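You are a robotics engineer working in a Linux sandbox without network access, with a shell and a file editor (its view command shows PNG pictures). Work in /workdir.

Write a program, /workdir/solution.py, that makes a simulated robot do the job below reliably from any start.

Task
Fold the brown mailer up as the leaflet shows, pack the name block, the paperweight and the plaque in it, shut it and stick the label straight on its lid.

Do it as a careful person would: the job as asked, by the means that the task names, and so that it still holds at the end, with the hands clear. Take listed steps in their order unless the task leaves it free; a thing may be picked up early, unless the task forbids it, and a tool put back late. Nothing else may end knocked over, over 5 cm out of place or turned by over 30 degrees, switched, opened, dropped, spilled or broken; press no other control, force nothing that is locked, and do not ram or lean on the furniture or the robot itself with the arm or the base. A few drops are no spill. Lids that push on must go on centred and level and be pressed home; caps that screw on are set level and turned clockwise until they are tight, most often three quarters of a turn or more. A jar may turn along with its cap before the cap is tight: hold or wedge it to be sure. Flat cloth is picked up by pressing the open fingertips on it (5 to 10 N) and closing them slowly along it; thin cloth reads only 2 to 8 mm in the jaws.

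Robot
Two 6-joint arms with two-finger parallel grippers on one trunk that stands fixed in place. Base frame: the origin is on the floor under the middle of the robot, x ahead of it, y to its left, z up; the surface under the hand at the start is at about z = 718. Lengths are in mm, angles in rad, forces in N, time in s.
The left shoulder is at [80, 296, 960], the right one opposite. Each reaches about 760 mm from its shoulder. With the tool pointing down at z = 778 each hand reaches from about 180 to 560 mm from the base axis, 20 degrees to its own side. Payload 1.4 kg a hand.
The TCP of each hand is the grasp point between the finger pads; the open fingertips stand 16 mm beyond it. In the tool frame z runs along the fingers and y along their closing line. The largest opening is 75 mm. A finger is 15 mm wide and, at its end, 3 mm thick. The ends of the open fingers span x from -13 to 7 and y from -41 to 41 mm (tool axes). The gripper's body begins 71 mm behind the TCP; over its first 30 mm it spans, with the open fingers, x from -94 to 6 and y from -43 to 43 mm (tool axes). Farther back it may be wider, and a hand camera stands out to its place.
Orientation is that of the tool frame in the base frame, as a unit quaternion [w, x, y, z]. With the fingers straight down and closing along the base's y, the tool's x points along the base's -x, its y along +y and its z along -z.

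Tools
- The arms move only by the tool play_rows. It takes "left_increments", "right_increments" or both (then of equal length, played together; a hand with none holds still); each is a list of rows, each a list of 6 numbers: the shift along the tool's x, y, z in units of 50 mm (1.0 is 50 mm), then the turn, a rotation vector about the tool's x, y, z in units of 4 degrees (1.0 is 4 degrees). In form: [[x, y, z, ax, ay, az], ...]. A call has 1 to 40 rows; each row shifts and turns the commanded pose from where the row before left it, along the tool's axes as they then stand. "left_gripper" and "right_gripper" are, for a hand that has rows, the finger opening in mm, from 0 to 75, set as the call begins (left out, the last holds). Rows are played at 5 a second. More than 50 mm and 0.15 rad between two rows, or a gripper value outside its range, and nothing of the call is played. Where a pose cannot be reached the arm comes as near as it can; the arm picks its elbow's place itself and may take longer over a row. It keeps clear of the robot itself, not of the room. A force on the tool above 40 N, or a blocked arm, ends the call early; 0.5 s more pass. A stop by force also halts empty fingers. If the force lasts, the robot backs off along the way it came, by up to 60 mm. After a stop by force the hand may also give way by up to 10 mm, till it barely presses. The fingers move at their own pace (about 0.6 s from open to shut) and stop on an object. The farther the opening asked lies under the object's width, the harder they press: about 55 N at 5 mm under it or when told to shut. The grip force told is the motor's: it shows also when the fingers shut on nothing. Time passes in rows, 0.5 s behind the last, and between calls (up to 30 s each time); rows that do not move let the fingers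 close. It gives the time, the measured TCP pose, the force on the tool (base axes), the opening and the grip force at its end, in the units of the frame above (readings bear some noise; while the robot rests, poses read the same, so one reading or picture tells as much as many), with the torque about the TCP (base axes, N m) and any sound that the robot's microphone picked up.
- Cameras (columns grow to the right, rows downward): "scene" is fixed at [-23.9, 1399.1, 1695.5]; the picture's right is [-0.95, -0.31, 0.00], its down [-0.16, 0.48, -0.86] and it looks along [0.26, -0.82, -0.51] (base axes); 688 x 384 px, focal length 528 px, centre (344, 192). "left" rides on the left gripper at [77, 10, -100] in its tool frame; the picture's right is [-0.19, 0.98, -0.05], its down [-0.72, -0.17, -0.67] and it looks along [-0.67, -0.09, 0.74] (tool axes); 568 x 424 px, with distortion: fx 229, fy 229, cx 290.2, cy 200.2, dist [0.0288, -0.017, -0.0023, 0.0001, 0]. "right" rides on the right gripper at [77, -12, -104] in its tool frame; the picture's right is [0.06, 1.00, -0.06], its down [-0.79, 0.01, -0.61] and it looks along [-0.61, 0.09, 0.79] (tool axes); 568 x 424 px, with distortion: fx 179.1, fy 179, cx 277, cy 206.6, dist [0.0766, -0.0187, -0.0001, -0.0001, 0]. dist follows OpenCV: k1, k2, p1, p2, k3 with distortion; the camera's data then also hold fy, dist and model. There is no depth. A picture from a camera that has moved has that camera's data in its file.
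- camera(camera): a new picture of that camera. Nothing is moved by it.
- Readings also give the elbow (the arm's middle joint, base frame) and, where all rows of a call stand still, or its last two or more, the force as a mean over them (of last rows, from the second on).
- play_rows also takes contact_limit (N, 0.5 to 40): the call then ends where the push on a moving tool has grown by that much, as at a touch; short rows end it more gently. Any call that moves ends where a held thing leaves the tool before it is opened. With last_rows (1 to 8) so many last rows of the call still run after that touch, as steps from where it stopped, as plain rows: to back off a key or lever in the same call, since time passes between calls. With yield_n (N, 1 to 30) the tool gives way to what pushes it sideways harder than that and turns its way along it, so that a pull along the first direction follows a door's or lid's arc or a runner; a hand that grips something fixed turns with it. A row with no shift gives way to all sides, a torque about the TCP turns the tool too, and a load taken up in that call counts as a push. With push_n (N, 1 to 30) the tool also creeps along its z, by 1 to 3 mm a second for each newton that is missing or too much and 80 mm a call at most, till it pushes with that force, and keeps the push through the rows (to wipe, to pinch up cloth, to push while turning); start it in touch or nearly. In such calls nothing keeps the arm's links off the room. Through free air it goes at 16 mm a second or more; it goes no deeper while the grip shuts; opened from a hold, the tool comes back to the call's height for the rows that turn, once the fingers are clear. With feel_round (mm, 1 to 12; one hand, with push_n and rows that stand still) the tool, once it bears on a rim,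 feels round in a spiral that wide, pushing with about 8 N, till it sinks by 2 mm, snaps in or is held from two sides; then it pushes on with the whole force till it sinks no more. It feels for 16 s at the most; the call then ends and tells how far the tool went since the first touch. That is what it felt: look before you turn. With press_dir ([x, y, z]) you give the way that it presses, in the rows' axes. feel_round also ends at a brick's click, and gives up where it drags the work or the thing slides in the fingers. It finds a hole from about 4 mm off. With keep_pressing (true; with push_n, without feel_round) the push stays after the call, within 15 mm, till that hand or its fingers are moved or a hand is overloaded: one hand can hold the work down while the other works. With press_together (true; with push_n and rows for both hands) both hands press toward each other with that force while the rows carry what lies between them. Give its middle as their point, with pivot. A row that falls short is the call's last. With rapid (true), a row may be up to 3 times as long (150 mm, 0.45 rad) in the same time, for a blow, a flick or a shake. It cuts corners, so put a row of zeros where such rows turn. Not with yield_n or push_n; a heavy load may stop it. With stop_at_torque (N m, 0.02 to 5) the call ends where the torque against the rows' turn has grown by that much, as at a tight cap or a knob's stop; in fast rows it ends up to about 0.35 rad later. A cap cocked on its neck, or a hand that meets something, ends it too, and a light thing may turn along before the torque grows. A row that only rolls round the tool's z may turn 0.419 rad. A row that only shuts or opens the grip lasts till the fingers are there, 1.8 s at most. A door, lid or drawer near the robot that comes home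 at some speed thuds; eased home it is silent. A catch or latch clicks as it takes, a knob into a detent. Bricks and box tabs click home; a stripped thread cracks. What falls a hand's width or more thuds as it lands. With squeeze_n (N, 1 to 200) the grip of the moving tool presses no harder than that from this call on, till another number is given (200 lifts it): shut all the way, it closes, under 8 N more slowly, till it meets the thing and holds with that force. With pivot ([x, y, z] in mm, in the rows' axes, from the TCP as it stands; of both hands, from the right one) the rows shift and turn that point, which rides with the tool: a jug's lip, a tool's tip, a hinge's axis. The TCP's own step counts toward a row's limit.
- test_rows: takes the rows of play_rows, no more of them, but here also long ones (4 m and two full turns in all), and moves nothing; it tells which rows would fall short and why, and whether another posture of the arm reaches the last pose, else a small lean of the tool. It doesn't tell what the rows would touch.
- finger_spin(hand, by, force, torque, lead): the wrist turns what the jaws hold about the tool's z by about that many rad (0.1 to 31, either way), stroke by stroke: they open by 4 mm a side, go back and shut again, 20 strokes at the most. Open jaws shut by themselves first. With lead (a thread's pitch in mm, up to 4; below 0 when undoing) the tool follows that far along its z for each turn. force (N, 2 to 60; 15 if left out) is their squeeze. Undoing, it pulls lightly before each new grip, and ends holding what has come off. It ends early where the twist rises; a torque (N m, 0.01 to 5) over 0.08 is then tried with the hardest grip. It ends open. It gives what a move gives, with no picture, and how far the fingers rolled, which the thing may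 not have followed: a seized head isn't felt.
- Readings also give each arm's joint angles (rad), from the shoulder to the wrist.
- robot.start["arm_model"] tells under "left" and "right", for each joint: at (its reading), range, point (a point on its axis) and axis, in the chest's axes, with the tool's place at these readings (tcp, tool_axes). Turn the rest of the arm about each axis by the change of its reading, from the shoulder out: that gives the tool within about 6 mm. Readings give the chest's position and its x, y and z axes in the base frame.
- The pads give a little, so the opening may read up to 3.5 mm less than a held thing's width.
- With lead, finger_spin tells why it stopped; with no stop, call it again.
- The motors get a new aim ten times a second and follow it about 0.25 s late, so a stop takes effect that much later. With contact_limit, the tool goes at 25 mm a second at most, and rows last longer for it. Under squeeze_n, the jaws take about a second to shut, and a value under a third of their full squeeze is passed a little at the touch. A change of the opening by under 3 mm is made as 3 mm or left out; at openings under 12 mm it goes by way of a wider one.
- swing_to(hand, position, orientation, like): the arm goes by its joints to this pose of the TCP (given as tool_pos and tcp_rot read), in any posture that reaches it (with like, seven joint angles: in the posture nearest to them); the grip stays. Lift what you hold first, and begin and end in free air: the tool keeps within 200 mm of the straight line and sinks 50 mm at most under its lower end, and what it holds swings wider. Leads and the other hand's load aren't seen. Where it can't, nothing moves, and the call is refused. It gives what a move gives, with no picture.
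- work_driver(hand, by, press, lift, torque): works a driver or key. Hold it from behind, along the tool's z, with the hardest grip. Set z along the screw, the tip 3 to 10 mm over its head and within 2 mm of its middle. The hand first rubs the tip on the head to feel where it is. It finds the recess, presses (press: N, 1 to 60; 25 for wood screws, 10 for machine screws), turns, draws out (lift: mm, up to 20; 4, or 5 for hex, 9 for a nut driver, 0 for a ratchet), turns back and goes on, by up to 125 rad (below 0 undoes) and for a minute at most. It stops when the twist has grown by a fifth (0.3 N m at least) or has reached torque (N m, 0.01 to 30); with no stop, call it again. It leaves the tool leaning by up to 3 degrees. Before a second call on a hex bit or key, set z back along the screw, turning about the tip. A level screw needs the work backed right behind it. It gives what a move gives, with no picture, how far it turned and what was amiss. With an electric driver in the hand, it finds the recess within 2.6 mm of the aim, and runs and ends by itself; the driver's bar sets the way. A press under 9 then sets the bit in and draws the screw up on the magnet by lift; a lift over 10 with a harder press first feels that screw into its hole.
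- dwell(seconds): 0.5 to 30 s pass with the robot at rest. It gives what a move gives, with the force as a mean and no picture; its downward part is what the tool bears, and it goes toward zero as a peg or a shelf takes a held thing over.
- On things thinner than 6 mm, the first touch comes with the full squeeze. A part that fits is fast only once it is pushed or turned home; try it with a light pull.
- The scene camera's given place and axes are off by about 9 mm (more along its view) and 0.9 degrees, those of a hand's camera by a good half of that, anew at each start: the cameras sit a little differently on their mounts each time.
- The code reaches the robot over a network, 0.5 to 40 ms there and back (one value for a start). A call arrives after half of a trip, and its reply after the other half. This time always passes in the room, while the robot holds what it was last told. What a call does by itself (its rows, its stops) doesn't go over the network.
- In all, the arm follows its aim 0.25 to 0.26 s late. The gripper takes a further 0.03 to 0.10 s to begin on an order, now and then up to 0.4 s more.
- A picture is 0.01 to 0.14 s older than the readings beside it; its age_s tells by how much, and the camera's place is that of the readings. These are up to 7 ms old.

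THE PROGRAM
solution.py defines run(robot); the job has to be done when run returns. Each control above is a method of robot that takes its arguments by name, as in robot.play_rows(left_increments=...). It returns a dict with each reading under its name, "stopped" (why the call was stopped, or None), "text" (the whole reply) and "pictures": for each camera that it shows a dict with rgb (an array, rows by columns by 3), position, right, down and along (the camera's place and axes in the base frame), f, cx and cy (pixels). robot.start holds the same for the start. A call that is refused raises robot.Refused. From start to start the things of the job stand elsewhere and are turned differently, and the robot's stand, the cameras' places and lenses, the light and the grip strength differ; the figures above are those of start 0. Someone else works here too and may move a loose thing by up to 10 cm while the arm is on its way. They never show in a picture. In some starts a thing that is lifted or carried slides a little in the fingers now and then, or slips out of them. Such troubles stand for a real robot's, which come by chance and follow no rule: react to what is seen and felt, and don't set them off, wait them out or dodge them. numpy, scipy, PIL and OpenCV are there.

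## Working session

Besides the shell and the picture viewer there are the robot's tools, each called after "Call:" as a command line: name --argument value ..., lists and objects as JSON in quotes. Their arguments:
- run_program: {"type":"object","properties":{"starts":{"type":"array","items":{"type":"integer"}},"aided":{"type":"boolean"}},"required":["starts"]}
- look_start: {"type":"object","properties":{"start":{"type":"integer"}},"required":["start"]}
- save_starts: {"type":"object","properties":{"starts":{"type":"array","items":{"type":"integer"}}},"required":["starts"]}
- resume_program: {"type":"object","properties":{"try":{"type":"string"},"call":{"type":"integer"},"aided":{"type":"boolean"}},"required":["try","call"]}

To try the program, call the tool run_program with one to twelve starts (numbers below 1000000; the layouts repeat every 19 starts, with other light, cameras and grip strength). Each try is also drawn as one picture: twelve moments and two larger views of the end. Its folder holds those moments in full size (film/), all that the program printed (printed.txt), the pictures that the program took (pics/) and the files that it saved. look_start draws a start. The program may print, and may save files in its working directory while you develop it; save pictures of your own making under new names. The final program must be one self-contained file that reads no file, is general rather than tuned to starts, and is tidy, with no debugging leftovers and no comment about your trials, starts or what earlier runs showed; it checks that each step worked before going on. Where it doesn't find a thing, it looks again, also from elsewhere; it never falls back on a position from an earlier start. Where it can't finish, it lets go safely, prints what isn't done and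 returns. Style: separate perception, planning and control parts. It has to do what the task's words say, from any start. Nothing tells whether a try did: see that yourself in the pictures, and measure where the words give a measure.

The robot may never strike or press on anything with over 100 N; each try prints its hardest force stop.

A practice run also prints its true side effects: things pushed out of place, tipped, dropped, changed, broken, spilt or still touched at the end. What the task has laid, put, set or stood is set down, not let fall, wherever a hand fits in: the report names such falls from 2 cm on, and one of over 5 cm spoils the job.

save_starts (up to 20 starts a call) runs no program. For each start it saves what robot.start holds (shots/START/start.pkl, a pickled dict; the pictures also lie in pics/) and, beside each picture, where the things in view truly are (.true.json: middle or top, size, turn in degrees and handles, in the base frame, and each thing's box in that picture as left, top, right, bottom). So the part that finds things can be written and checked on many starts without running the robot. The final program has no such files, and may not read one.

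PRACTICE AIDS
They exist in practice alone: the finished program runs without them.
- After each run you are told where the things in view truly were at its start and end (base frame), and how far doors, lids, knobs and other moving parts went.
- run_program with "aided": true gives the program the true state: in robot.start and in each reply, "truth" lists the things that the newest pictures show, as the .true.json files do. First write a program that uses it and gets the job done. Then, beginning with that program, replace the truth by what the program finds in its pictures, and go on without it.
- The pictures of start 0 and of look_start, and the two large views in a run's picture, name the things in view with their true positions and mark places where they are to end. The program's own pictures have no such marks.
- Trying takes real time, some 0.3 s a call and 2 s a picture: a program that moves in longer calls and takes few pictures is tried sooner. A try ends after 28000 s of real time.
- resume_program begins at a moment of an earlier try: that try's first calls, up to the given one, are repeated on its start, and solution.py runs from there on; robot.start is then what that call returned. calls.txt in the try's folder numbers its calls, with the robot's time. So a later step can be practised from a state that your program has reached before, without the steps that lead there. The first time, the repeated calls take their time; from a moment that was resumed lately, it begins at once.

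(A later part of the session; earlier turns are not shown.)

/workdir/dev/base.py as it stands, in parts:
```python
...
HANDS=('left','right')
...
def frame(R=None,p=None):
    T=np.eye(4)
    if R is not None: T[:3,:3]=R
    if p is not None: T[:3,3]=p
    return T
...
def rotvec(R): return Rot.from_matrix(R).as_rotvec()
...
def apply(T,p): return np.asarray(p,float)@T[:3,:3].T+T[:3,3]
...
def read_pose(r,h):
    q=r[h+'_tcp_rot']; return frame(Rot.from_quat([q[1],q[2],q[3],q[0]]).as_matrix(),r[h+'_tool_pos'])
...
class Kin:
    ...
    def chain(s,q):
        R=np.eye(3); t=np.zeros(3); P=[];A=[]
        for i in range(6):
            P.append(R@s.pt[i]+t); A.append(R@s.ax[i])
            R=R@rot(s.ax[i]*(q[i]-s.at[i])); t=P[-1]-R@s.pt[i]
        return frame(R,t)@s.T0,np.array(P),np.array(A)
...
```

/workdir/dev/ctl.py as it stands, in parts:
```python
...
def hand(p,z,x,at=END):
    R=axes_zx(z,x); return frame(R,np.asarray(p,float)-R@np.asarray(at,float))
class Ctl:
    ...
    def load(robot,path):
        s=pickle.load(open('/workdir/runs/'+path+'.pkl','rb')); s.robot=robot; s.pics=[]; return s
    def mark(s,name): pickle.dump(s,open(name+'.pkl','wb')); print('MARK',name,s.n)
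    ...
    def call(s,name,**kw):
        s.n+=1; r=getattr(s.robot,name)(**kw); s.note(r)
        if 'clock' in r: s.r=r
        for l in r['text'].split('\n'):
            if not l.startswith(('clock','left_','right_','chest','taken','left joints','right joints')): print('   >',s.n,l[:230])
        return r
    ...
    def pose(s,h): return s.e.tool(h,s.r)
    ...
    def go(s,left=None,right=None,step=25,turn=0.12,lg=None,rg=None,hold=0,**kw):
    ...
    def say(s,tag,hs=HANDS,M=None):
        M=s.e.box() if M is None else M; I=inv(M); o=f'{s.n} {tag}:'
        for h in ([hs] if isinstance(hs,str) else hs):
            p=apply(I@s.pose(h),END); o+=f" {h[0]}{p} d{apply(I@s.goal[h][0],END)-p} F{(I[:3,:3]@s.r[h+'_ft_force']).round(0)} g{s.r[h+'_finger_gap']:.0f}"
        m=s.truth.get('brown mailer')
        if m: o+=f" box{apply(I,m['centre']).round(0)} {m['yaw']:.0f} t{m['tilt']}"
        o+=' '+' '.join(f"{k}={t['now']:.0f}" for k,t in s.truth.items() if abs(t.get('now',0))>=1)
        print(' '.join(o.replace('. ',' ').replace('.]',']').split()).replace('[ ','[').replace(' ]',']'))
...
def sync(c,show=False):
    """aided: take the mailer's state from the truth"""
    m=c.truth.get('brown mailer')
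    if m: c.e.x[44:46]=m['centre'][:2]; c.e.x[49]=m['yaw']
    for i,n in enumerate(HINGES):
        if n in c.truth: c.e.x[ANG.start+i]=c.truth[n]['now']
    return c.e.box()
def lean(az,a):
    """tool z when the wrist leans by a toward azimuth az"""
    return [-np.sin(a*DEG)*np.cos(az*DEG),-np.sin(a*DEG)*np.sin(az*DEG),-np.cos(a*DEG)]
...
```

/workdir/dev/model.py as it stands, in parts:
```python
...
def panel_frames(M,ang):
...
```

View /workdir/v/a.png

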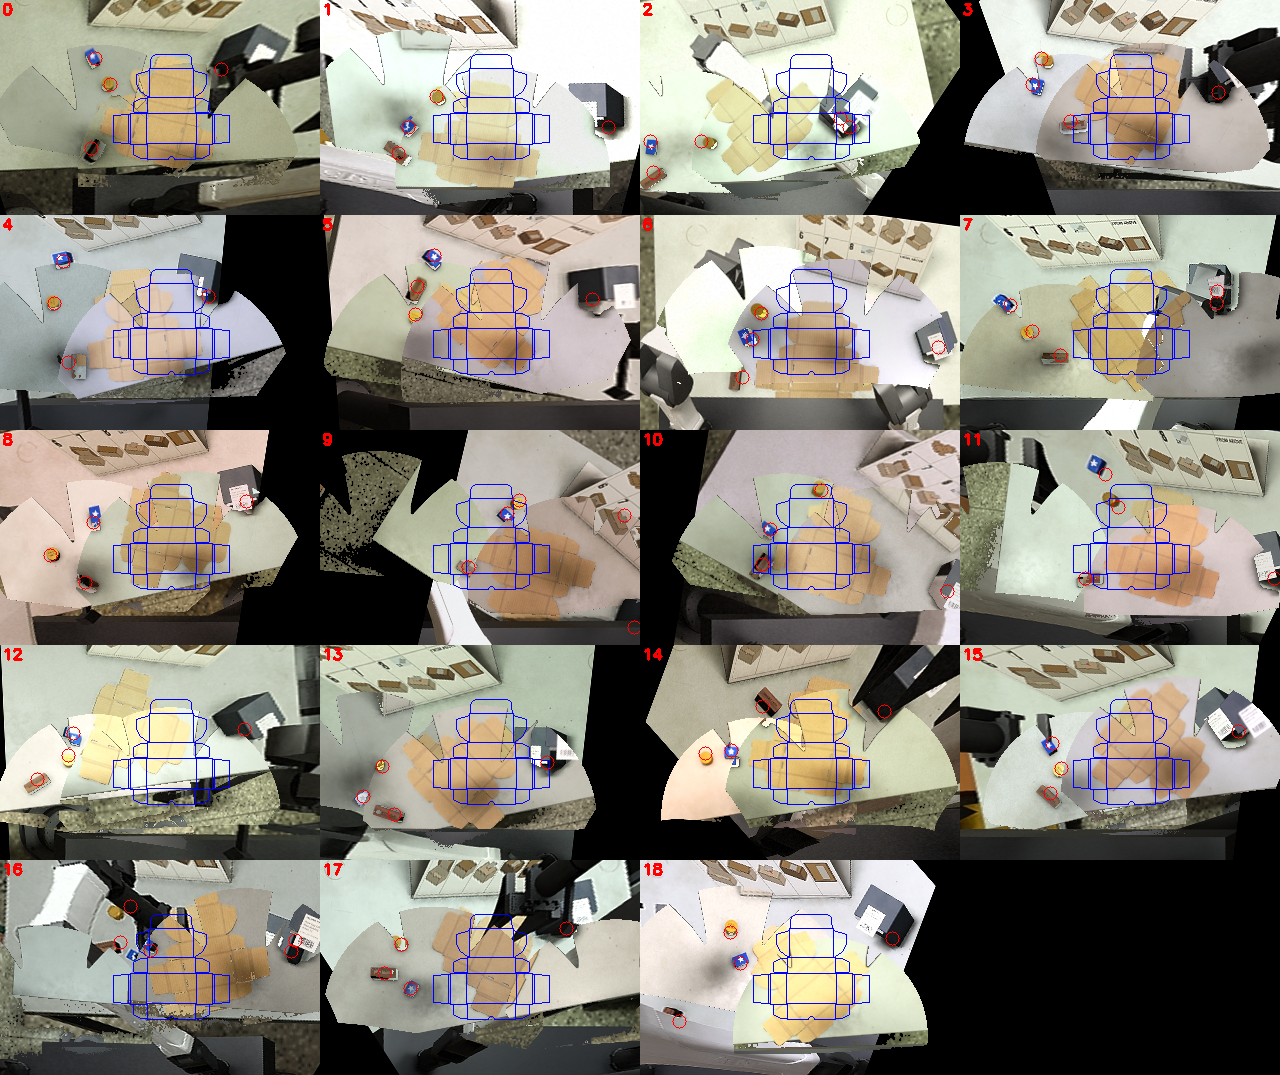

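```bash
cd /workdir && cat > /tmp/a.py <<'E'
import sys,pickle; sys.path.insert(0,'dev')
from base import *
np.set_printoptions(precision=3)
for s in (0,8):
  st=pickle.load(open(f'shots/{s}/start.pkl','rb'))
  for h in HANDS:
    k=Kin(st,h)
    F,P,A=k.chain(np.array([0,0,0,0,np.pi/2,0]));print(h,k.rng.tolist());print(np.c_[P,A]);print(F[:3])
E
python /tmp/a.py; grep -rh "body" runs/*/printed.txt | cut -c1-300 | sort | uniq | head
```

```text
left [[-2.58309, 3.01942], [-1.53589, 2.05949], [0.03491, 3.05433], [-1.53589, 1.53589], [0.03491, 3.10669], [-2.05949, 2.05949]]
[[  59.9    299.8    919.2      0.       0.      -1.   ]
 [  79.846  299.803  960.1     -0.       1.       0.   ]
 [  79.905  299.723 1224.069   -0.       1.      -0.   ]
 [  19.902  299.774 1469.108   -0.       1.      -0.   ]
 [ -19.584  299.781 1543.053   -1.      -0.       0.   ]
 [  19.927  299.811 1578.408   -0.      -0.      -1.   ]]
[[   1.       0.       0.      63.93 ]
 [  -0.       1.       0.     299.778]
 [  -0.      -0.       1.    1709.409]]
right [[-2.58309, 3.01942], [-1.53589, 2.05949], [0.03491, 3.05433], [-1.53589, 1.53589], [0.03491, 3.10669], [-2.05949, 2.05949]]
[[  59.9   -300.2    919.2      0.       0.       1.   ]
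 [  79.911 -300.155  960.1     -0.       1.       0.   ]
 [  79.974 -300.181 1224.07    -0.       1.       0.   ]
 [  19.972 -300.177 1469.004   -0.       1.      -0.   ]
 [ -19.523 -300.239 1542.935    1.       0.      -0.   ]
 [  19.981 -300.271 1578.304    0.      -0.       1.   ]]
[[   1.      -0.       0.      63.966]
 [   0.       1.      -0.    -300.27 ]
 [  -0.       0.       1.    1709.244]]
left [[-2.58309, 3.01942], [-1.53589, 2.05949], [0.03491, 3.05433], [-1.53589, 1.53589], [0.03491, 3.10669], [-2.05949, 2.05949]]
[[  60.     300.1    919.1      0.       0.      -1.   ]
 [  79.957  300.025  960.      -0.       1.       0.   ]
 [  79.971  300.063 1223.966   -0.       1.      -0.   ]
 [  19.906  300.047 1468.949   -0.       1.      -0.   ]
 [ -19.602  300.117 1542.962   -1.      -0.      -0.   ]
 [  19.859  300.1   1578.253    0.      -0.      -1.   ]]
[[   1.      -0.      -0.      63.861]
 [   0.       1.      -0.     300.068]
 [   0.       0.       1.    1709.221]]
right [[-2.58309, 3.01942], [-1.53589, 2.05949], [0.03491, 3.05433], [-1.53589, 1.53589], [0.03491, 3.10669], [-2.05949, 2.05949]]
[[  60.    -299.9    919.1      0.       0.       1.   ]
 [  79.98  -299.865  960.      -0.       1.       0.   ]
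 [  80.049 -299.853 1224.029   -0.       1.      -0.   ]
 [  20.098 -299.865 1468.983   -0.       1.       0.   ]
 [ -19.404 -299.896 1543.021    1.       0.      -0.   ]
 [  20.101 -299.885 1578.284    0.       0.       1.   ]]
[[   1.       0.       0.      64.083]
 [  -0.       1.       0.    -299.877]
 [  -0.      -0.       1.    1709.258]]
   > 22 right hand out of reach, approached as far as the arm can: row 8 (row 8: the arm would meet the robot's body; short by 13.0 mm and 0.0 rad)
   > 23 right hand out of reach, approached as far as the arm can: row 1 (row 1: the arm would meet the robot's body; short by 26.0 mm and 0.07 rad)
   > 24 left hand out of reach, approached as far as the arm can: row 6 (row 6: the arm would meet the robot's body; short by 1.0 mm and 0.105 rad)
   > 29 left hand out of reach, approached as far as the arm can: row 7 (row 7: the arm would meet the robot's body; short by 1.0 mm and 0.087 rad)
   > 34 left hand out of reach, approached as far as the arm can: row 4 (row 4: the arm would meet the robot's body; short by 2.0 mm and 0.122 rad)
   > 43 right hand out of reach, approached as far as the arm can: row 10 (row 10: the arm would meet the robot's body; short by 10.0 mm and 0.122 rad)
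```

```bash
cd /workdir && cat > solution.py <<'E'
import sys,time; sys.path.insert(0,'/workdir/dev')
from ctl import *
def run(robot):
    c=Ctl.load(robot,'022_start8/cal')
    M=c.e.box(); Z=np.array([0,0,1.]); X=[1,0,0]; Y=M[:3,1]
    F=lambda p,a=55:M@hand(p,lean(-90,a),X,[1,2.5,16]); pin=lambda f:(F([10,-42,1.3]),-15*Z+f*Y)
    B=lambda p,a:M@hand(p,lean(90,a),X,[1,2.5,16])
    pt=lambda f,r=207:[10,53.5+r*np.cos(f*DEG)+1.5*np.sin(f*DEG),r*np.sin(f*DEG)-1.5*np.cos(f*DEG)]
    nrm=lambda f:-Y*np.sin(f*DEG)+Z*np.cos(f*DEG)
    c.go(left=[F([10,-42,40]),F([10,-42,6]),F([10,-42,1.3]),pin(0)],right=B([10,275,40],15),lg=0,rg=0); c.say('pin')
    c.go(right=[B([10,266,6],15),B([10,264,0],15),(B([10,263.5,-1.5],15),-3*Z)])
    c.go(right=(B([10,260.5,-1.5],15),-6*Y-3*Z),hold=1); c.say('push')
    c.go(right=[(B(pt(f),15),-6*Y) for f in (1,2,4,6,8,10)]); c.say('lift')
    c.go(right=[B(pt(10,222),15)],hold=1); c.say('off')
    c.go(right=[B([10,275,15],50),B([10,270,5],50),(B([10,268,2.5],50),-2*Z),(B([10,245,2.5],50),-2*Z)],step=10); c.say('under')
    c.mark('under')
    for fr in ([(10,190),(20,185),(30,175)],[(40,150),(50,110),(60,80),(70,62)],[(80,60),(90,58),(100,55),(110,52)],[(120,50),(130,50),(140,50)],[(148,50)]):
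        c.go(right=[(B(pt(f,r),np.interp(f,[60,140],[52,10])),220/r*nrm(f)) for f,r in fr],step=15); c.say('f%d'%fr[-1][0])
    c.call('dwell',seconds=5)
    c.go(right=[B(pt(f,50),np.interp(f,[60,140],[52,10])) for f in range(140,59,-20)]+[B([10,150,60],52)]); c.say('off')
    c.mark('back')
E
```

```text
(no output)
```

Call:
resume_program --try "022_start8" --call 15 --aided true

```text
start 8: the program ran to its end; ended at 43 s after 13 calls; force stops 0; side effects: prize box is still touched; picture: runs/030_start8/film.png
truly, at the start (base frame, mm): brown mailer middle [458.0, 58.0, 726.0], turned 168.0 degrees; name block middle [267.0, 302.0, 733.0], turned 65.0 degrees; brown mailer inside top [457.0, 54.0, 727.0], turned 168.0 degrees; paperweight middle [361.0, 422.0, 732.0], turned -68.0 degrees; plaque middle [478.0, 274.0, 732.0], turned -171.0 degrees; label middle [549.0, -261.0, 800.0], turned -78.0 degrees; brown mailer right lid wing middle [330.0, -80.0, 726.0], turned to 0.0 degrees (shut 90.0, open 0.0); brown mailer right back ear middle [335.0, 2.0, 726.0], turned to 0.0 degrees (shut 90.0, open 0.0); brown mailer lid middle [425.0, -99.0, 726.0], turned to -0.0 degrees (shut 90.0, open 0.0); brown mailer back wall middle [441.0, -21.0, 726.0], turned to -0.0 degrees (shut 90.0, open 0.0); brown mailer right front ear middle [368.0, 158.0, 726.0], turned to -0.0 degrees (shut 90.0, open 0.0); brown mailer tuck flap middle [410.0, -173.0, 726.0], turned to -0.0 degrees (shut 90.0, open 0.0); brown mailer right outer wall middle [344.0, 82.0, 726.0], turned to -0.0 degrees (shut 90.0, open 0.0); brown mailer right wall top middle [314.0, 88.0, 726.0], turned to 0.0 degrees (shut 90.0, open 0.0); brown mailer right inner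 wall middle [284.0, 94.0, 726.0], turned to 0.0 degrees (shut 90.0, open 0.0); brown mailer left lid wing middle [520.0, -119.0, 726.0], turned to 0.0 degrees (shut 90.0, open 0.0)
truly, at the end (base frame, mm): brown mailer middle [458.0, 63.0, 726.0], turned 168.0 degrees; name block middle [267.0, 302.0, 733.0], turned 65.0 degrees; brown mailer inside top [458.0, 59.0, 727.0], turned 168.0 degrees; paperweight middle [361.0, 422.0, 732.0], turned -68.0 degrees; plaque middle [478.0, 274.0, 732.0], turned -171.0 degrees; label middle [549.0, -261.0, 800.0], turned -78.0 degrees; brown mailer front wall middle [475.0, 142.0, 726.0], turned to 0.0 degrees (shut 90.0, open 0.0); brown mailer lid middle [426.0, -94.0, 726.0], turned to 0.0 degrees (shut 90.0, open 0.0); brown mailer tuck flap middle [411.0, -168.0, 726.0], turned to 0.1 degrees (shut 90.0, open 0.0); brown mailer right front ear middle [368.0, 163.0, 726.0], turned to 0.0 degrees (shut 90.0, open 0.0); brown mailer back wall middle [442.0, -16.0, 726.0], turned to -0.0 degrees (shut 90.0, open 0.0); brown mailer right lid wing middle [331.0, -76.0, 726.0], turned to 0.0 degrees (shut 90.0, open 0.0); brown mailer left front ear middle [580.0, 119.0, 726.0], turned to 0.0 degrees (shut 90.0, open 0.0); brown mailer right outer wall middle [345.0, 86.0, 726.0], turned to 0.0 degrees (shut 90.0, open 0.0); brown mailer left lid wing middle [521.0, -114.0, 726.0], turned to 0.0 degrees (shut 90.0, open 0.0); brown mailer left outer wall middle [572.0, 40.0, 726.0], turned to 0.1 degrees (shut 90.0, open 0.0)
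truly, parts that move: brown mailer right lid wing turns from 90 (shut) to 0 (open) degrees: 0 at the start, 0 to 0 on the way, 0 at the end; brown mailer right back ear turns from 90 (shut) to 0 (open) degrees: 0 at the start, 0 to 0 on the way, 0 at the end; brown mailer lid turns from 90 (shut) to 0 (open) degrees: -0 at the start, -0 to 0.1 on the way, 0 at the end; brown mailer back wall turns from 90 (shut) to 0 (open) degrees: -0 at the start, -0 to -0 on the way, -0 at the end; brown mailer right front ear turns from 90 (shut) to 0 (open) degrees: -0 at the start, -0 to -0 on the way, 0 at the end; brown mailer tuck flap turns from 90 (shut) to 0 (open) degrees: -0 at the start, -0 to 0.1 on the way, 0.1 at the end; brown mailer right outer wall turns from 90 (shut) to 0 (open) degrees: -0 at the start, -0 to -0 on the way, 0 at the end; brown mailer right wall top turns from 90 (shut) to 0 (open) degrees: 0 at the start, 0 to 0 on the way, -0 at the end
16 pin: l[9.7 -42.7 -0.4] d[0.3 2.1 3.7] F[0 1 13] g0 r[11.8 277.8 37.6] d[-1.8 -0.3 1.7] F[-3 -0 -1] g0 box[-0 -0 0] 168 t0
18 push: l[10.1 -43.2 -0.1] d[-0.1 2.7 3.4] F[2 -0 13] g0 r[9.6 258.9 -1.2] d[0.4 4 -1] F[2 4 1] g0 box[0 -2 0] 168 t0
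19 lift: l[10.1 -43.2 0] d[-0.1 2.7 3.3] F[3 1 13] g0 r[5.8 245.1 36] d[4.2 14.9 -2.2] F[0 0 -2] g0 box[0 -2 0] 168 t0
20 off: l[10.2 -43.1 0] d[-0.2 2.6 3.3] F[3 0 13] g0 r[11.3 272.3 34.6] d[-1.3 2.5 1.8] F[-3 0 -1] g0 box[0 -2 0] 168 t0
21 under: l[10.3 -43.7 0] d[-0.3 3.1 3.3] F[-2 -4 15] g0 r[9.9 255.4 -1.3] d[0.1 -8.8 1.9] F[-2 12 6] g0 box[0 -3 0] 168 t0
MARK under 21
22 f30: l[10.6 -44.6 0] d[-0.6 4.1 3.3] F[-1 -4 13] g0 r[11.2 206.2 86] d[-1.2 1.1 -1.8] F[-3 0 -3] g0 box[1 -5 0] 168 t0
23 f70: l[10.6 -44.6 0] d[-0.6 4.1 3.3] F[-2 -3 14] g0 r[8.2 71 66.6] d[1.8 6.8 -10.7] F[3 1 2] g0 box[1 -5 0] 168 t0
24 f110: l[10.7 -44.5 0] d[-0.7 3.9 3.3] F[-1 -2 14] g0 r[7.3 29.7 53.8] d[2.7 9.7 -5.5] F[4 4 2] g0 box[1 -5 0] 168 t0
25 f140: l[10.6 -44.6 0] d[-0.6 4.1 3.3] F[-1 -2 14] g0 r[7.9 9.2 34.6] d[2.1 9.4 -1.7] F[-1 -2 -1] g0 box[1 -5 0] 168 t0
26 f148: l[10.7 -44.5 0] d[-0.7 3.9 3.3] F[-1 -4 13] g0 r[8.6 8.2 26.5] d[1.4 6.2 0.9] F[5 6 1] g0 box[1 -5 0] 168 t0
28 off: l[10.6 -44.4 0] d[-0.6 3.8 3.3] F[-1 -4 14] g0 r[7.3 152.1 56.2] d[2.7 -0.6 1.8] F[-3 -0 -2] g0 box[1 -5 0] 168 t0
MARK back 28
```

```bash
cd /workdir && cat > solution.py <<'E'
import sys,time; sys.path.insert(0,'/workdir/dev')
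from ctl import *
def run(robot):
    c=Ctl.load(robot,'022_start8/cal')
    M=c.e.box(); Z=np.array([0,0,1.]); X=[1,0,0]; Y=M[:3,1]
    F=lambda p,a=15:M@hand(p,lean(-90,a),X); pin=(F([10,20,1.3]),-22*Z)
    c.go(left=[F([10,20,40]),F([10,20,6]),F([10,20,1.3]),pin],right=M@hand([10,275,40],-Z,X),lg=0,rg=0)
    def h():
        a={k:t['now'] for k,t in c.truth.items() if k in('back','lid','tuck')}
        return round(apply(panel_frames(np.eye(4),a)['tuck'],[0,260.5,0])[2],1)
    for g,a,pre in [(40,5,5),(40,15,5),(40,25,5),(40,-4,5),(0,0,5),(0,-10,5),(0,8,5),(40,5,2.5),(40,5,10),(40,15,10),(40,10,2.5)]:
        at=[1,-g/2,16] if g else [1,2.5,16]
        if a<0 and g: a=1; g=75; at=[1,-g/2,16]; a=3
        B=lambda p:M@hand(p,lean(90,a),X,at)
        c.go(right=[B([10,266,15]),B([10,266,6]),B([10,265,0]),(B([10,264.5,-1.5]),-3*Z)],rg=g); z0=apply(inv(M)@c.pose('right'),at)[2]
        c.go(right=(B([10,260.5,-1.5]),-pre*Y-3*Z),hold=1); p=apply(inv(M)@c.pose('right'),at); f=M[:3,:3].T@c.r['right_ft_force']
        c.go(right=[(B([10,260.5,z]),-pre*Y) for z in (1,5,10,15)]); h1=h(); p1=apply(inv(M)@c.pose('right'),at)
        c.call('dwell',seconds=3); h2=h()
        c.go(right=B([10,275,15]),hold=1); h3=h()
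        print(g,a,pre,'z0 %.1f'%z0,p[1:],f[1:].round(0),p1[1:],'lift',h1,h2,'rest',h3,apply(inv(M),c.truth['brown mailer']['centre'])[1].round(0))
        if h3>.5: c.go(right=[B([10,270,25]),B([10,250,20]),(B([10,250,1.5]),-3*Z),B([10,250,2]),B([10,255,15])])
E
```

```text
(no output)
```

Call:
resume_program --try "022_start8" --call 15 --aided true

```text
start 8: the program ran to its end; ended at 111 s after 56 calls; force stops 0; side effects: prize box is still touched; picture: runs/031_start8/film.png
truly, at the start (base frame, mm): brown mailer middle [458.0, 58.0, 726.0], turned 168.0 degrees; name block middle [267.0, 302.0, 733.0], turned 65.0 degrees; brown mailer inside top [457.0, 54.0, 727.0], turned 168.0 degrees; paperweight middle [361.0, 422.0, 732.0], turned -68.0 degrees; plaque middle [478.0, 274.0, 732.0], turned -171.0 degrees; label middle [549.0, -261.0, 800.0], turned -78.0 degrees; brown mailer right lid wing middle [330.0, -80.0, 726.0], turned to 0.0 degrees (shut 90.0, open 0.0); brown mailer right back ear middle [335.0, 2.0, 726.0], turned to 0.0 degrees (shut 90.0, open 0.0); brown mailer lid middle [425.0, -99.0, 726.0], turned to -0.0 degrees (shut 90.0, open 0.0); brown mailer back wall middle [441.0, -21.0, 726.0], turned to -0.0 degrees (shut 90.0, open 0.0); brown mailer right front ear middle [368.0, 158.0, 726.0], turned to -0.0 degrees (shut 90.0, open 0.0); brown mailer tuck flap middle [410.0, -173.0, 726.0], turned to -0.0 degrees (shut 90.0, open 0.0); brown mailer right outer wall middle [344.0, 82.0, 726.0], turned to -0.0 degrees (shut 90.0, open 0.0); brown mailer right wall top middle [314.0, 88.0, 726.0], turned to 0.0 degrees (shut 90.0, open 0.0); brown mailer right inner wall middle [284.0, 94.0, 726.0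], turned to 0.0 degrees (shut 90.0, open 0.0); brown mailer left lid wing middle [520.0, -119.0, 726.0], turned to 0.0 degrees (shut 90.0, open 0.0)
truly, at the end (base frame, mm): brown mailer middle [458.0, 59.0, 726.0], turned 168.0 degrees; name block middle [267.0, 302.0, 733.0], turned 65.0 degrees; brown mailer inside top [457.0, 56.0, 727.0], turned 168.0 degrees; paperweight middle [361.0, 422.0, 732.0], turned -68.0 degrees; plaque middle [478.0, 274.0, 732.0], turned -171.0 degrees; label middle [549.0, -261.0, 800.0], turned -78.0 degrees; brown mailer tuck flap middle [410.0, -172.0, 726.0], turned to 0.0 degrees (shut 90.0, open 0.0); brown mailer back wall middle [441.0, -20.0, 726.0], turned to -0.0 degrees (shut 90.0, open 0.0); brown mailer front wall middle [474.0, 138.0, 726.0], turned to 0.0 degrees (shut 90.0, open 0.0); brown mailer lid middle [425.0, -98.0, 726.0], turned to 0.2 degrees (shut 90.0, open 0.0); brown mailer right outer wall middle [344.0, 83.0, 726.0], turned to 0.0 degrees (shut 90.0, open 0.0); brown mailer right back ear middle [336.0, 3.0, 726.0], turned to 0.0 degrees (shut 90.0, open 0.0); brown mailer left outer wall middle [571.0, 36.0, 726.0], turned to 0.0 degrees (shut 90.0, open 0.0); brown mailer right lid wing middle [330.0, -79.0, 726.0], turned to 0.0 degrees (shut 90.0, open 0.0); brown mailer left back ear middle [548.0, -40.0, 726.0], turned to 0.0 degrees (shut 90.0, open 0.0); brown mailer right front ear middle [368.0, 159.0, 726.0], turned to 0.0 degrees (shut 90.0, open 0.0)
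truly, parts that move: brown mailer right lid wing turns from 90 (shut) to 0 (open) degrees: 0 at the start, 0 to 0 on the way, 0 at the end; brown mailer right back ear turns from 90 (shut) to 0 (open) degrees: 0 at the start, 0 to 0 on the way, 0 at the end; brown mailer lid turns from 90 (shut) to 0 (open) degrees: -0 at the start, -0 to 2.7 on the way, 0.2 at the end; brown mailer back wall turns from 90 (shut) to 0 (open) degrees: -0 at the start, -0 to 2.7 on the way, -0 at the end; brown mailer right front ear turns from 90 (shut) to 0 (open) degrees: -0 at the start, -0 to -0 on the way, 0 at the end; brown mailer tuck flap turns from 90 (shut) to 0 (open) degrees: -0 at the start, -0 to 0.3 on the way, 0 at the end; brown mailer right outer wall turns from 90 (shut) to 0 (open) degrees: -0 at the start, -0 to -0 on the way, 0 at the end; brown mailer right wall top turns from 90 (shut) to 0 (open) degrees: 0 at the start, 0 to 0 on the way, -0 at the end
40 5 5 z0 -2.0 [257.7  -1.5] [5. 1.] [257.3  12.7] lift 13.9 13.9 rest 0.3 -1.0
40 15 5 z0 -1.7 [258.2  -0.4] [3. 0.] [257.8  13.8] lift 13.9 14.1 rest 0.3 -1.0
40 25 5 z0 -1.5 [258.1  -0.9] [5. 3.] [257.2  14.5] lift 14.8 14.8 rest 0.3 -1.0
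75 3 5 z0 -2.0 [257.6  -1.8] [6. 1.] [256.5  12.8] lift 14.1 15.7 rest 0.3 -1.0
0 0 5 z0 -1.5 [257.5  -1.7] [4. 5.] [256.8  12.2] lift 13.3 13.3 rest 0.5 -1.0
0 -10 5 z0 -2.6 [257.7  -2.2] [2. 3.] [257.1  12.6] lift 14.7 14.7 rest 0.5 -1.0
0 8 5 z0 -2.2 [256.8  -1.5] [5. 4.] [256.3  15.5] lift 16.4 16.4 rest 0.5 -1.0
40 5 2.5 z0 -2.1 [260.1  -1.9] [3. 3.] [257.7  12.7] lift 13.9 13.9 rest 0.5 -1.0
40 5 10 z0 -2.1 [255.3  -1.2] [ 8. -1.] [255.2  14.9] lift 16.1 16.1 rest 0.5 -1.0
40 15 10 z0 -1.9 [255.4  -0.6] [7. 1.] [254.9  14.8] lift 15.1 15.1 rest 0.3 -1.0
40 10 2.5 z0 -2.0 [258.   -1.4] [2. 1.] [256.3  13.7] lift 0.5 0.5 rest 0.5 -1.0
```

```bash
cd /workdir && cat > solution.py <<'E'
import sys,time,re; sys.path.insert(0,'/workdir/dev')
from ctl import *
def run(robot):
    st=robot.start; first=True
    def test(h,Ts):
        at=read_pose(st,h); rows=[]
        for T in Ts:
            D=inv(at)@T; at=T; rows.append([float(x) for x in np.r_[D[:3,3]/50,np.degrees(rotvec(D[:3,:3]))/4]])
        return robot.test_rows(**{h+'_increments':rows})['text']
    c=Ctl(robot); c.go(left=hand([300,450,930],[0,0,-1],[-1,0,0]))
    out=[]
    for name,z,x in [('v cam-x',[0,0,-1],[-1,0,0]),('v cam-y',[0,0,-1],[0,-1,0]),('side50',lean(-90,50),[-1,0,0]),('back30',lean(180,30),[0,-1,0]),('diag50',lean(-135,50),[-1,1,0])]:
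        for zz in (722,800):
            line=[]
            for y in (50,-50,-150,-300,-420):
                xs=np.arange(400,60,-10)
                t=test('right',[hand([400,y,850],z,x)]+[hand([X,y,zz],z,x) for X in xs])
                if first: print(t[:600]); first=False
                m=re.search(r'row (\d+): ([^;]*)',t); out.append((name,zz,y,t))
                b=re.search(r"row (\d+): the arm would meet the robot's body",t)
                line.append(f"{y}:{xs[max(0,int(m[1])-2)]}{'B' if 'body' in m[2] else '?'}"+(f"/{xs[int(b[1])-2]}" if b and b[1]!=m[1] else '') if m else f'{y}:ok')
            print(name,zz,line)
    pickle.dump(out,open('probe.pkl','wb'))
E
```

```text
(no output)
```

Call:
run_program --starts '[6]' --aided true

```text
start 6: the program ran to its end; ended at 5 s after 51 calls; force stops 0; side effects: none; picture: runs/032_start6/film.png
truly, at the start (base frame, mm): brown mailer middle [243.0, -30.0, 719.0], turned -91.0 degrees; name block middle [233.0, 241.0, 726.0], turned -6.0 degrees; brown mailer inside top [247.0, -30.0, 720.0], turned -91.0 degrees; paperweight middle [455.0, 175.0, 725.0], turned 85.0 degrees; plaque middle [366.0, 205.0, 725.0], turned 28.0 degrees; label middle [338.0, -445.0, 792.0], turned -71.0 degrees; brown mailer right back ear middle [321.0, -139.0, 719.0], turned to 0.0 degrees (shut 90.0, open 0.0); brown mailer back wall middle [324.0, -31.0, 719.0], turned to -0.0 degrees (shut 90.0, open 0.0); brown mailer left back ear middle [324.0, 77.0, 719.0], turned to 0.0 degrees (shut 90.0, open 0.0); brown mailer right lid wing middle [402.0, -129.0, 719.0], turned to 0.0 degrees (shut 90.0, open 0.0); brown mailer left lid wing middle [405.0, 65.0, 719.0], turned to 0.0 degrees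 (shut 90.0, open 0.0); brown mailer right outer wall middle [241.0, -146.0, 719.0], turned to -0.0 degrees (shut 90.0, open 0.0); brown mailer lid middle [403.0, -32.0, 719.0], turned to -0.0 degrees (shut 90.0, open 0.0); brown mailer right wall top middle [240.0, -177.0, 719.0], turned to 0.0 degrees (shut 90.0, open 0.0); brown mailer left inner wall middle [245.0, 147.0, 719.0], turned to 0.0 degrees (shut 90.0, open 0.0); brown mailer left wall top middle [245.0, 117.0, 719.0], turned to 0.0 degrees (shut 90.0, open 0.0)
truly, at the end (base frame, mm): brown mailer middle [243.0, -30.0, 719.0], turned -91.0 degrees; name block middle [233.0, 241.0, 726.0], turned -6.0 degrees; brown mailer inside top [247.0, -30.0, 720.0], turned -91.0 degrees; paperweight middle [455.0, 175.0, 725.0], turned 85.0 degrees; plaque middle [366.0, 205.0, 725.0], turned 28.0 degrees; label middle [338.0, -445.0, 792.0], turned -71.0 degrees; brown mailer right back ear middle [321.0, -139.0, 719.0], turned to 0.0 degrees (shut 90.0, open 0.0); brown mailer back wall middle [324.0, -31.0, 719.0], turned to -0.0 degrees (shut 90.0, open 0.0); brown mailer right lid wing middle [402.0, -129.0, 719.0], turned to 0.0 degrees (shut 90.0, open 0.0); brown mailer right outer wall middle [241.0, -146.0, 719.0], turned to -0.0 degrees (shut 90.0, open 0.0); brown mailer lid middle [403.0, -32.0, 719.0], turned to -0.0 degrees (shut 90.0, open 0.0); brown mailer right wall top middle [240.0, -177.0, 719.0], turned to 0.0 degrees (shut 90.0, open 0.0); brown mailer right inner wall middle [240.0, -207.0, 719.0], turned to 0.0 degrees (shut 90.0, open 0.0); brown mailer tuck flap middle [479.0, -33.0, 719.0], turned to -0.0 degrees (shut 90.0, open 0.0); brown mailer right front ear middle [161.0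, -137.0, 719.0], turned to -0.0 degrees (shut 90.0, open 0.0); brown mailer left back ear middle [324.0, 77.0, 719.0], turned to 0.0 degrees (shut 90.0, open 0.0)
truly, parts that move: brown mailer right back ear turns from 90 (shut) to 0 (open) degrees: 0 at the start, 0 to 0 on the way, 0 at the end; brown mailer back wall turns from 90 (shut) to 0 (open) degrees: -0 at the start, -0 to -0 on the way, -0 at the end; brown mailer left back ear turns from 90 (shut) to 0 (open) degrees: 0 at the start, 0 to 0 on the way, 0 at the end; brown mailer right lid wing turns from 90 (shut) to 0 (open) degrees: 0 at the start, 0 to 0 on the way, 0 at the end; brown mailer left lid wing turns from 90 (shut) to 0 (open) degrees: 0 at the start, 0 to 0 on the way, 0 at the end; brown mailer right outer wall turns from 90 (shut) to 0 (open) degrees: -0 at the start, -0 to -0 on the way, -0 at the end; brown mailer lid turns from 90 (shut) to 0 (open) degrees: -0 at the start, -0 to -0 on the way, -0 at the end; brown mailer right wall top turns from 90 (shut) to 0 (open) degrees: 0 at the start, 0 to 0 on the way, 0 at the end
right hand would fall short: row 1, 17, 18, 19, 20, 21, 22, 23, 24, 25, 26, 27, 28, 29, 30, 31, 32, 33, 34, 35 (row 1: joint 4 at its end (1 is at the shoulder); short by 8.0 mm and 0.0 rad; no clear posture reaches the last pose from here)
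v cam-x 722 ['50:400?', '-50:250B', '-150:250B', '-300:250B', '-420:250B']
v cam-x 800 ['50:400?', '-50:160B', '-150:160B', '-300:220B', '-420:160B']
v cam-y 722 ['50:400?', '-50:220B', '-150:220B', '-300:220B', '-420:220B']
v cam-y 800 ['50:400?', '-50:210B', '-150:210B', '-300:210B', '-420:210B']
side50 722 ['50:260B', '-50:260B', '-150:260B', '-300:260B', '-420:400?']
side50 800 ['50:160B', '-50:160B', '-150:190B', '-300:160B', '-420:400?']
back30 722 ['50:270B', '-50:270B', '-150:270B', '-300:270?', '-420:270B']
back30 800 ['50:250B', '-50:250B', '-150:250B', '-300:250B', '-420:260?']
diag50 722 ['50:310B', '-50:310B', '-150:310B', '-300:310B', '-420:310B']
diag50 800 ['50:230B', '-50:230B', '-150:270?', '-300:250B', '-420:160B']
```

```bash
cd /workdir && cat > dev/acts.py <<'E'
from ctl import *
import io,contextlib
Z=np.array([0,0,1.])
def quiet(f,*a):
    with contextlib.redirect_stdout(io.StringIO()): return f(*a)
def other(h): return 'left' if h=='right' else 'right'
def G(h,g): return {h[0]+'g':g}
class Crease:
    """frame at a crease: u outward, z up"""
    def __init__(s,M,name,shift,roll,gap=28):
        _,c,d,_=PAN[name]; u=np.r_[d,0.]; t=np.cross(Z,u); o=np.r_[c,0.]; o=o+abs(t)*(shift-abs(t)@o)
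        s.H=M@frame(np.column_stack([u,t,Z]),o); s.roll=roll; s.gap=gap
    def key(s,f,r,a,push=0,lift=0,dz=0,du=0,down=0):
        e=np.array([np.cos(f*DEG),0,np.sin(f*DEG)]); n=np.array([-e[2],0,e[0]])
        T=hand(r*e-1.5*n+[du,0,dz],lean(0,a),[0,s.roll,0],s.at())
        return s.H@T,s.H[:3,:3]@(lift*n-push*e-down*Z)
    def at(s): return [1,s.roll*s.gap/2,16]
    def where(s,c,h):
        p=apply(inv(s.H)@c.pose(h),s.at()); return 'f%.0f r%.1f z%.1f'%(np.degrees(np.arctan2(p[2]+1.5,p[0])),np.hypot(p[0],p[2]),p[2])
def pin_keys(M,p,z,x,f=22):
    K=lambda h:M@hand([p[0],p[1],h],z,x)
    return [K(40),K(6),K(1.3),(K(1.3),-f*Z)]
def now(c,n): return c.truth[n]['now'] if n in c.truth else np.nan
def flick(c,h,C,name,R,a0,a1,f1,pre,load,down=5,pin=None):
    """friction lift of a flat edge"""
    keys=[C.key(0,R,a0,dz=20,du=7),C.key(0,R,a0,dz=7,du=6),C.key(0,R,a0,dz=1.5,du=5),C.key(0,R,a0,du=4,down=3),C.key(0,R,a0,pre/2,down=down),C.key(0,R,a0,pre,down=down)]
    c.go(**{h:keys},**G(h,C.gap),hold=1); w0=C.where(c,h)
    keys=[C.key(f,R,a0+(a1-a0)*f/f1,pre,load*min(1,f/15)) for f in np.linspace(0,f1,7)[1:]]
    c.go(**{h:keys}); w1=C.where(c,h); a=now(c,name)
    c.go(**{h:C.key(f1,R+10,a1)})
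    print(name,(a0,a1,f1,pre,down),w0,'|',w1,'lift',a,'rest',now(c,name)); return now(c,name)
E
cat > solution.py <<'E'
import sys,time; sys.path.insert(0,'/workdir/dev')
from acts import *
def run(robot):
    c=Ctl(robot); quiet(calibrate_aided,c); M=c.e.box(); X=[1,0,0]
    v={8:0,27:1,46:2}[int(os.getcwd().split('start')[-1])]
    a0,a1,pre,down=[(8,30,11,7),(15,35,9,5),(8,8,12,7)][v]
    C=Crease(M,'front',35,1)
    c.go(right=pin_keys(M,[35,25],lean(90,20),X,28),left=C.key(0,60,10,dz=50),rg=0,lg=C.gap)
    for i in range(3):
        if flick(c,'left',C,'front',54,a0,a1,25,pre,3,down)>5: break
    c.go(right=pin_keys(M,[35,25],lean(90,20),X,28)[::-1],left=C.key(0,60,10,dz=80))
    M=sync(c); C=Crease(M,'tuck',20,-1)
    c.go(right=C.key(0,60,10,dz=50),rg=C.gap)
    c.go(left=pin_keys(M,[20,135],lean(-90,20),X,28),lg=0)
    for i in range(3):
        if flick(c,'right',C,'tuck',48.5,a0,a1,25,pre,3,down)>5: break
E
```

```text
(no output)
```

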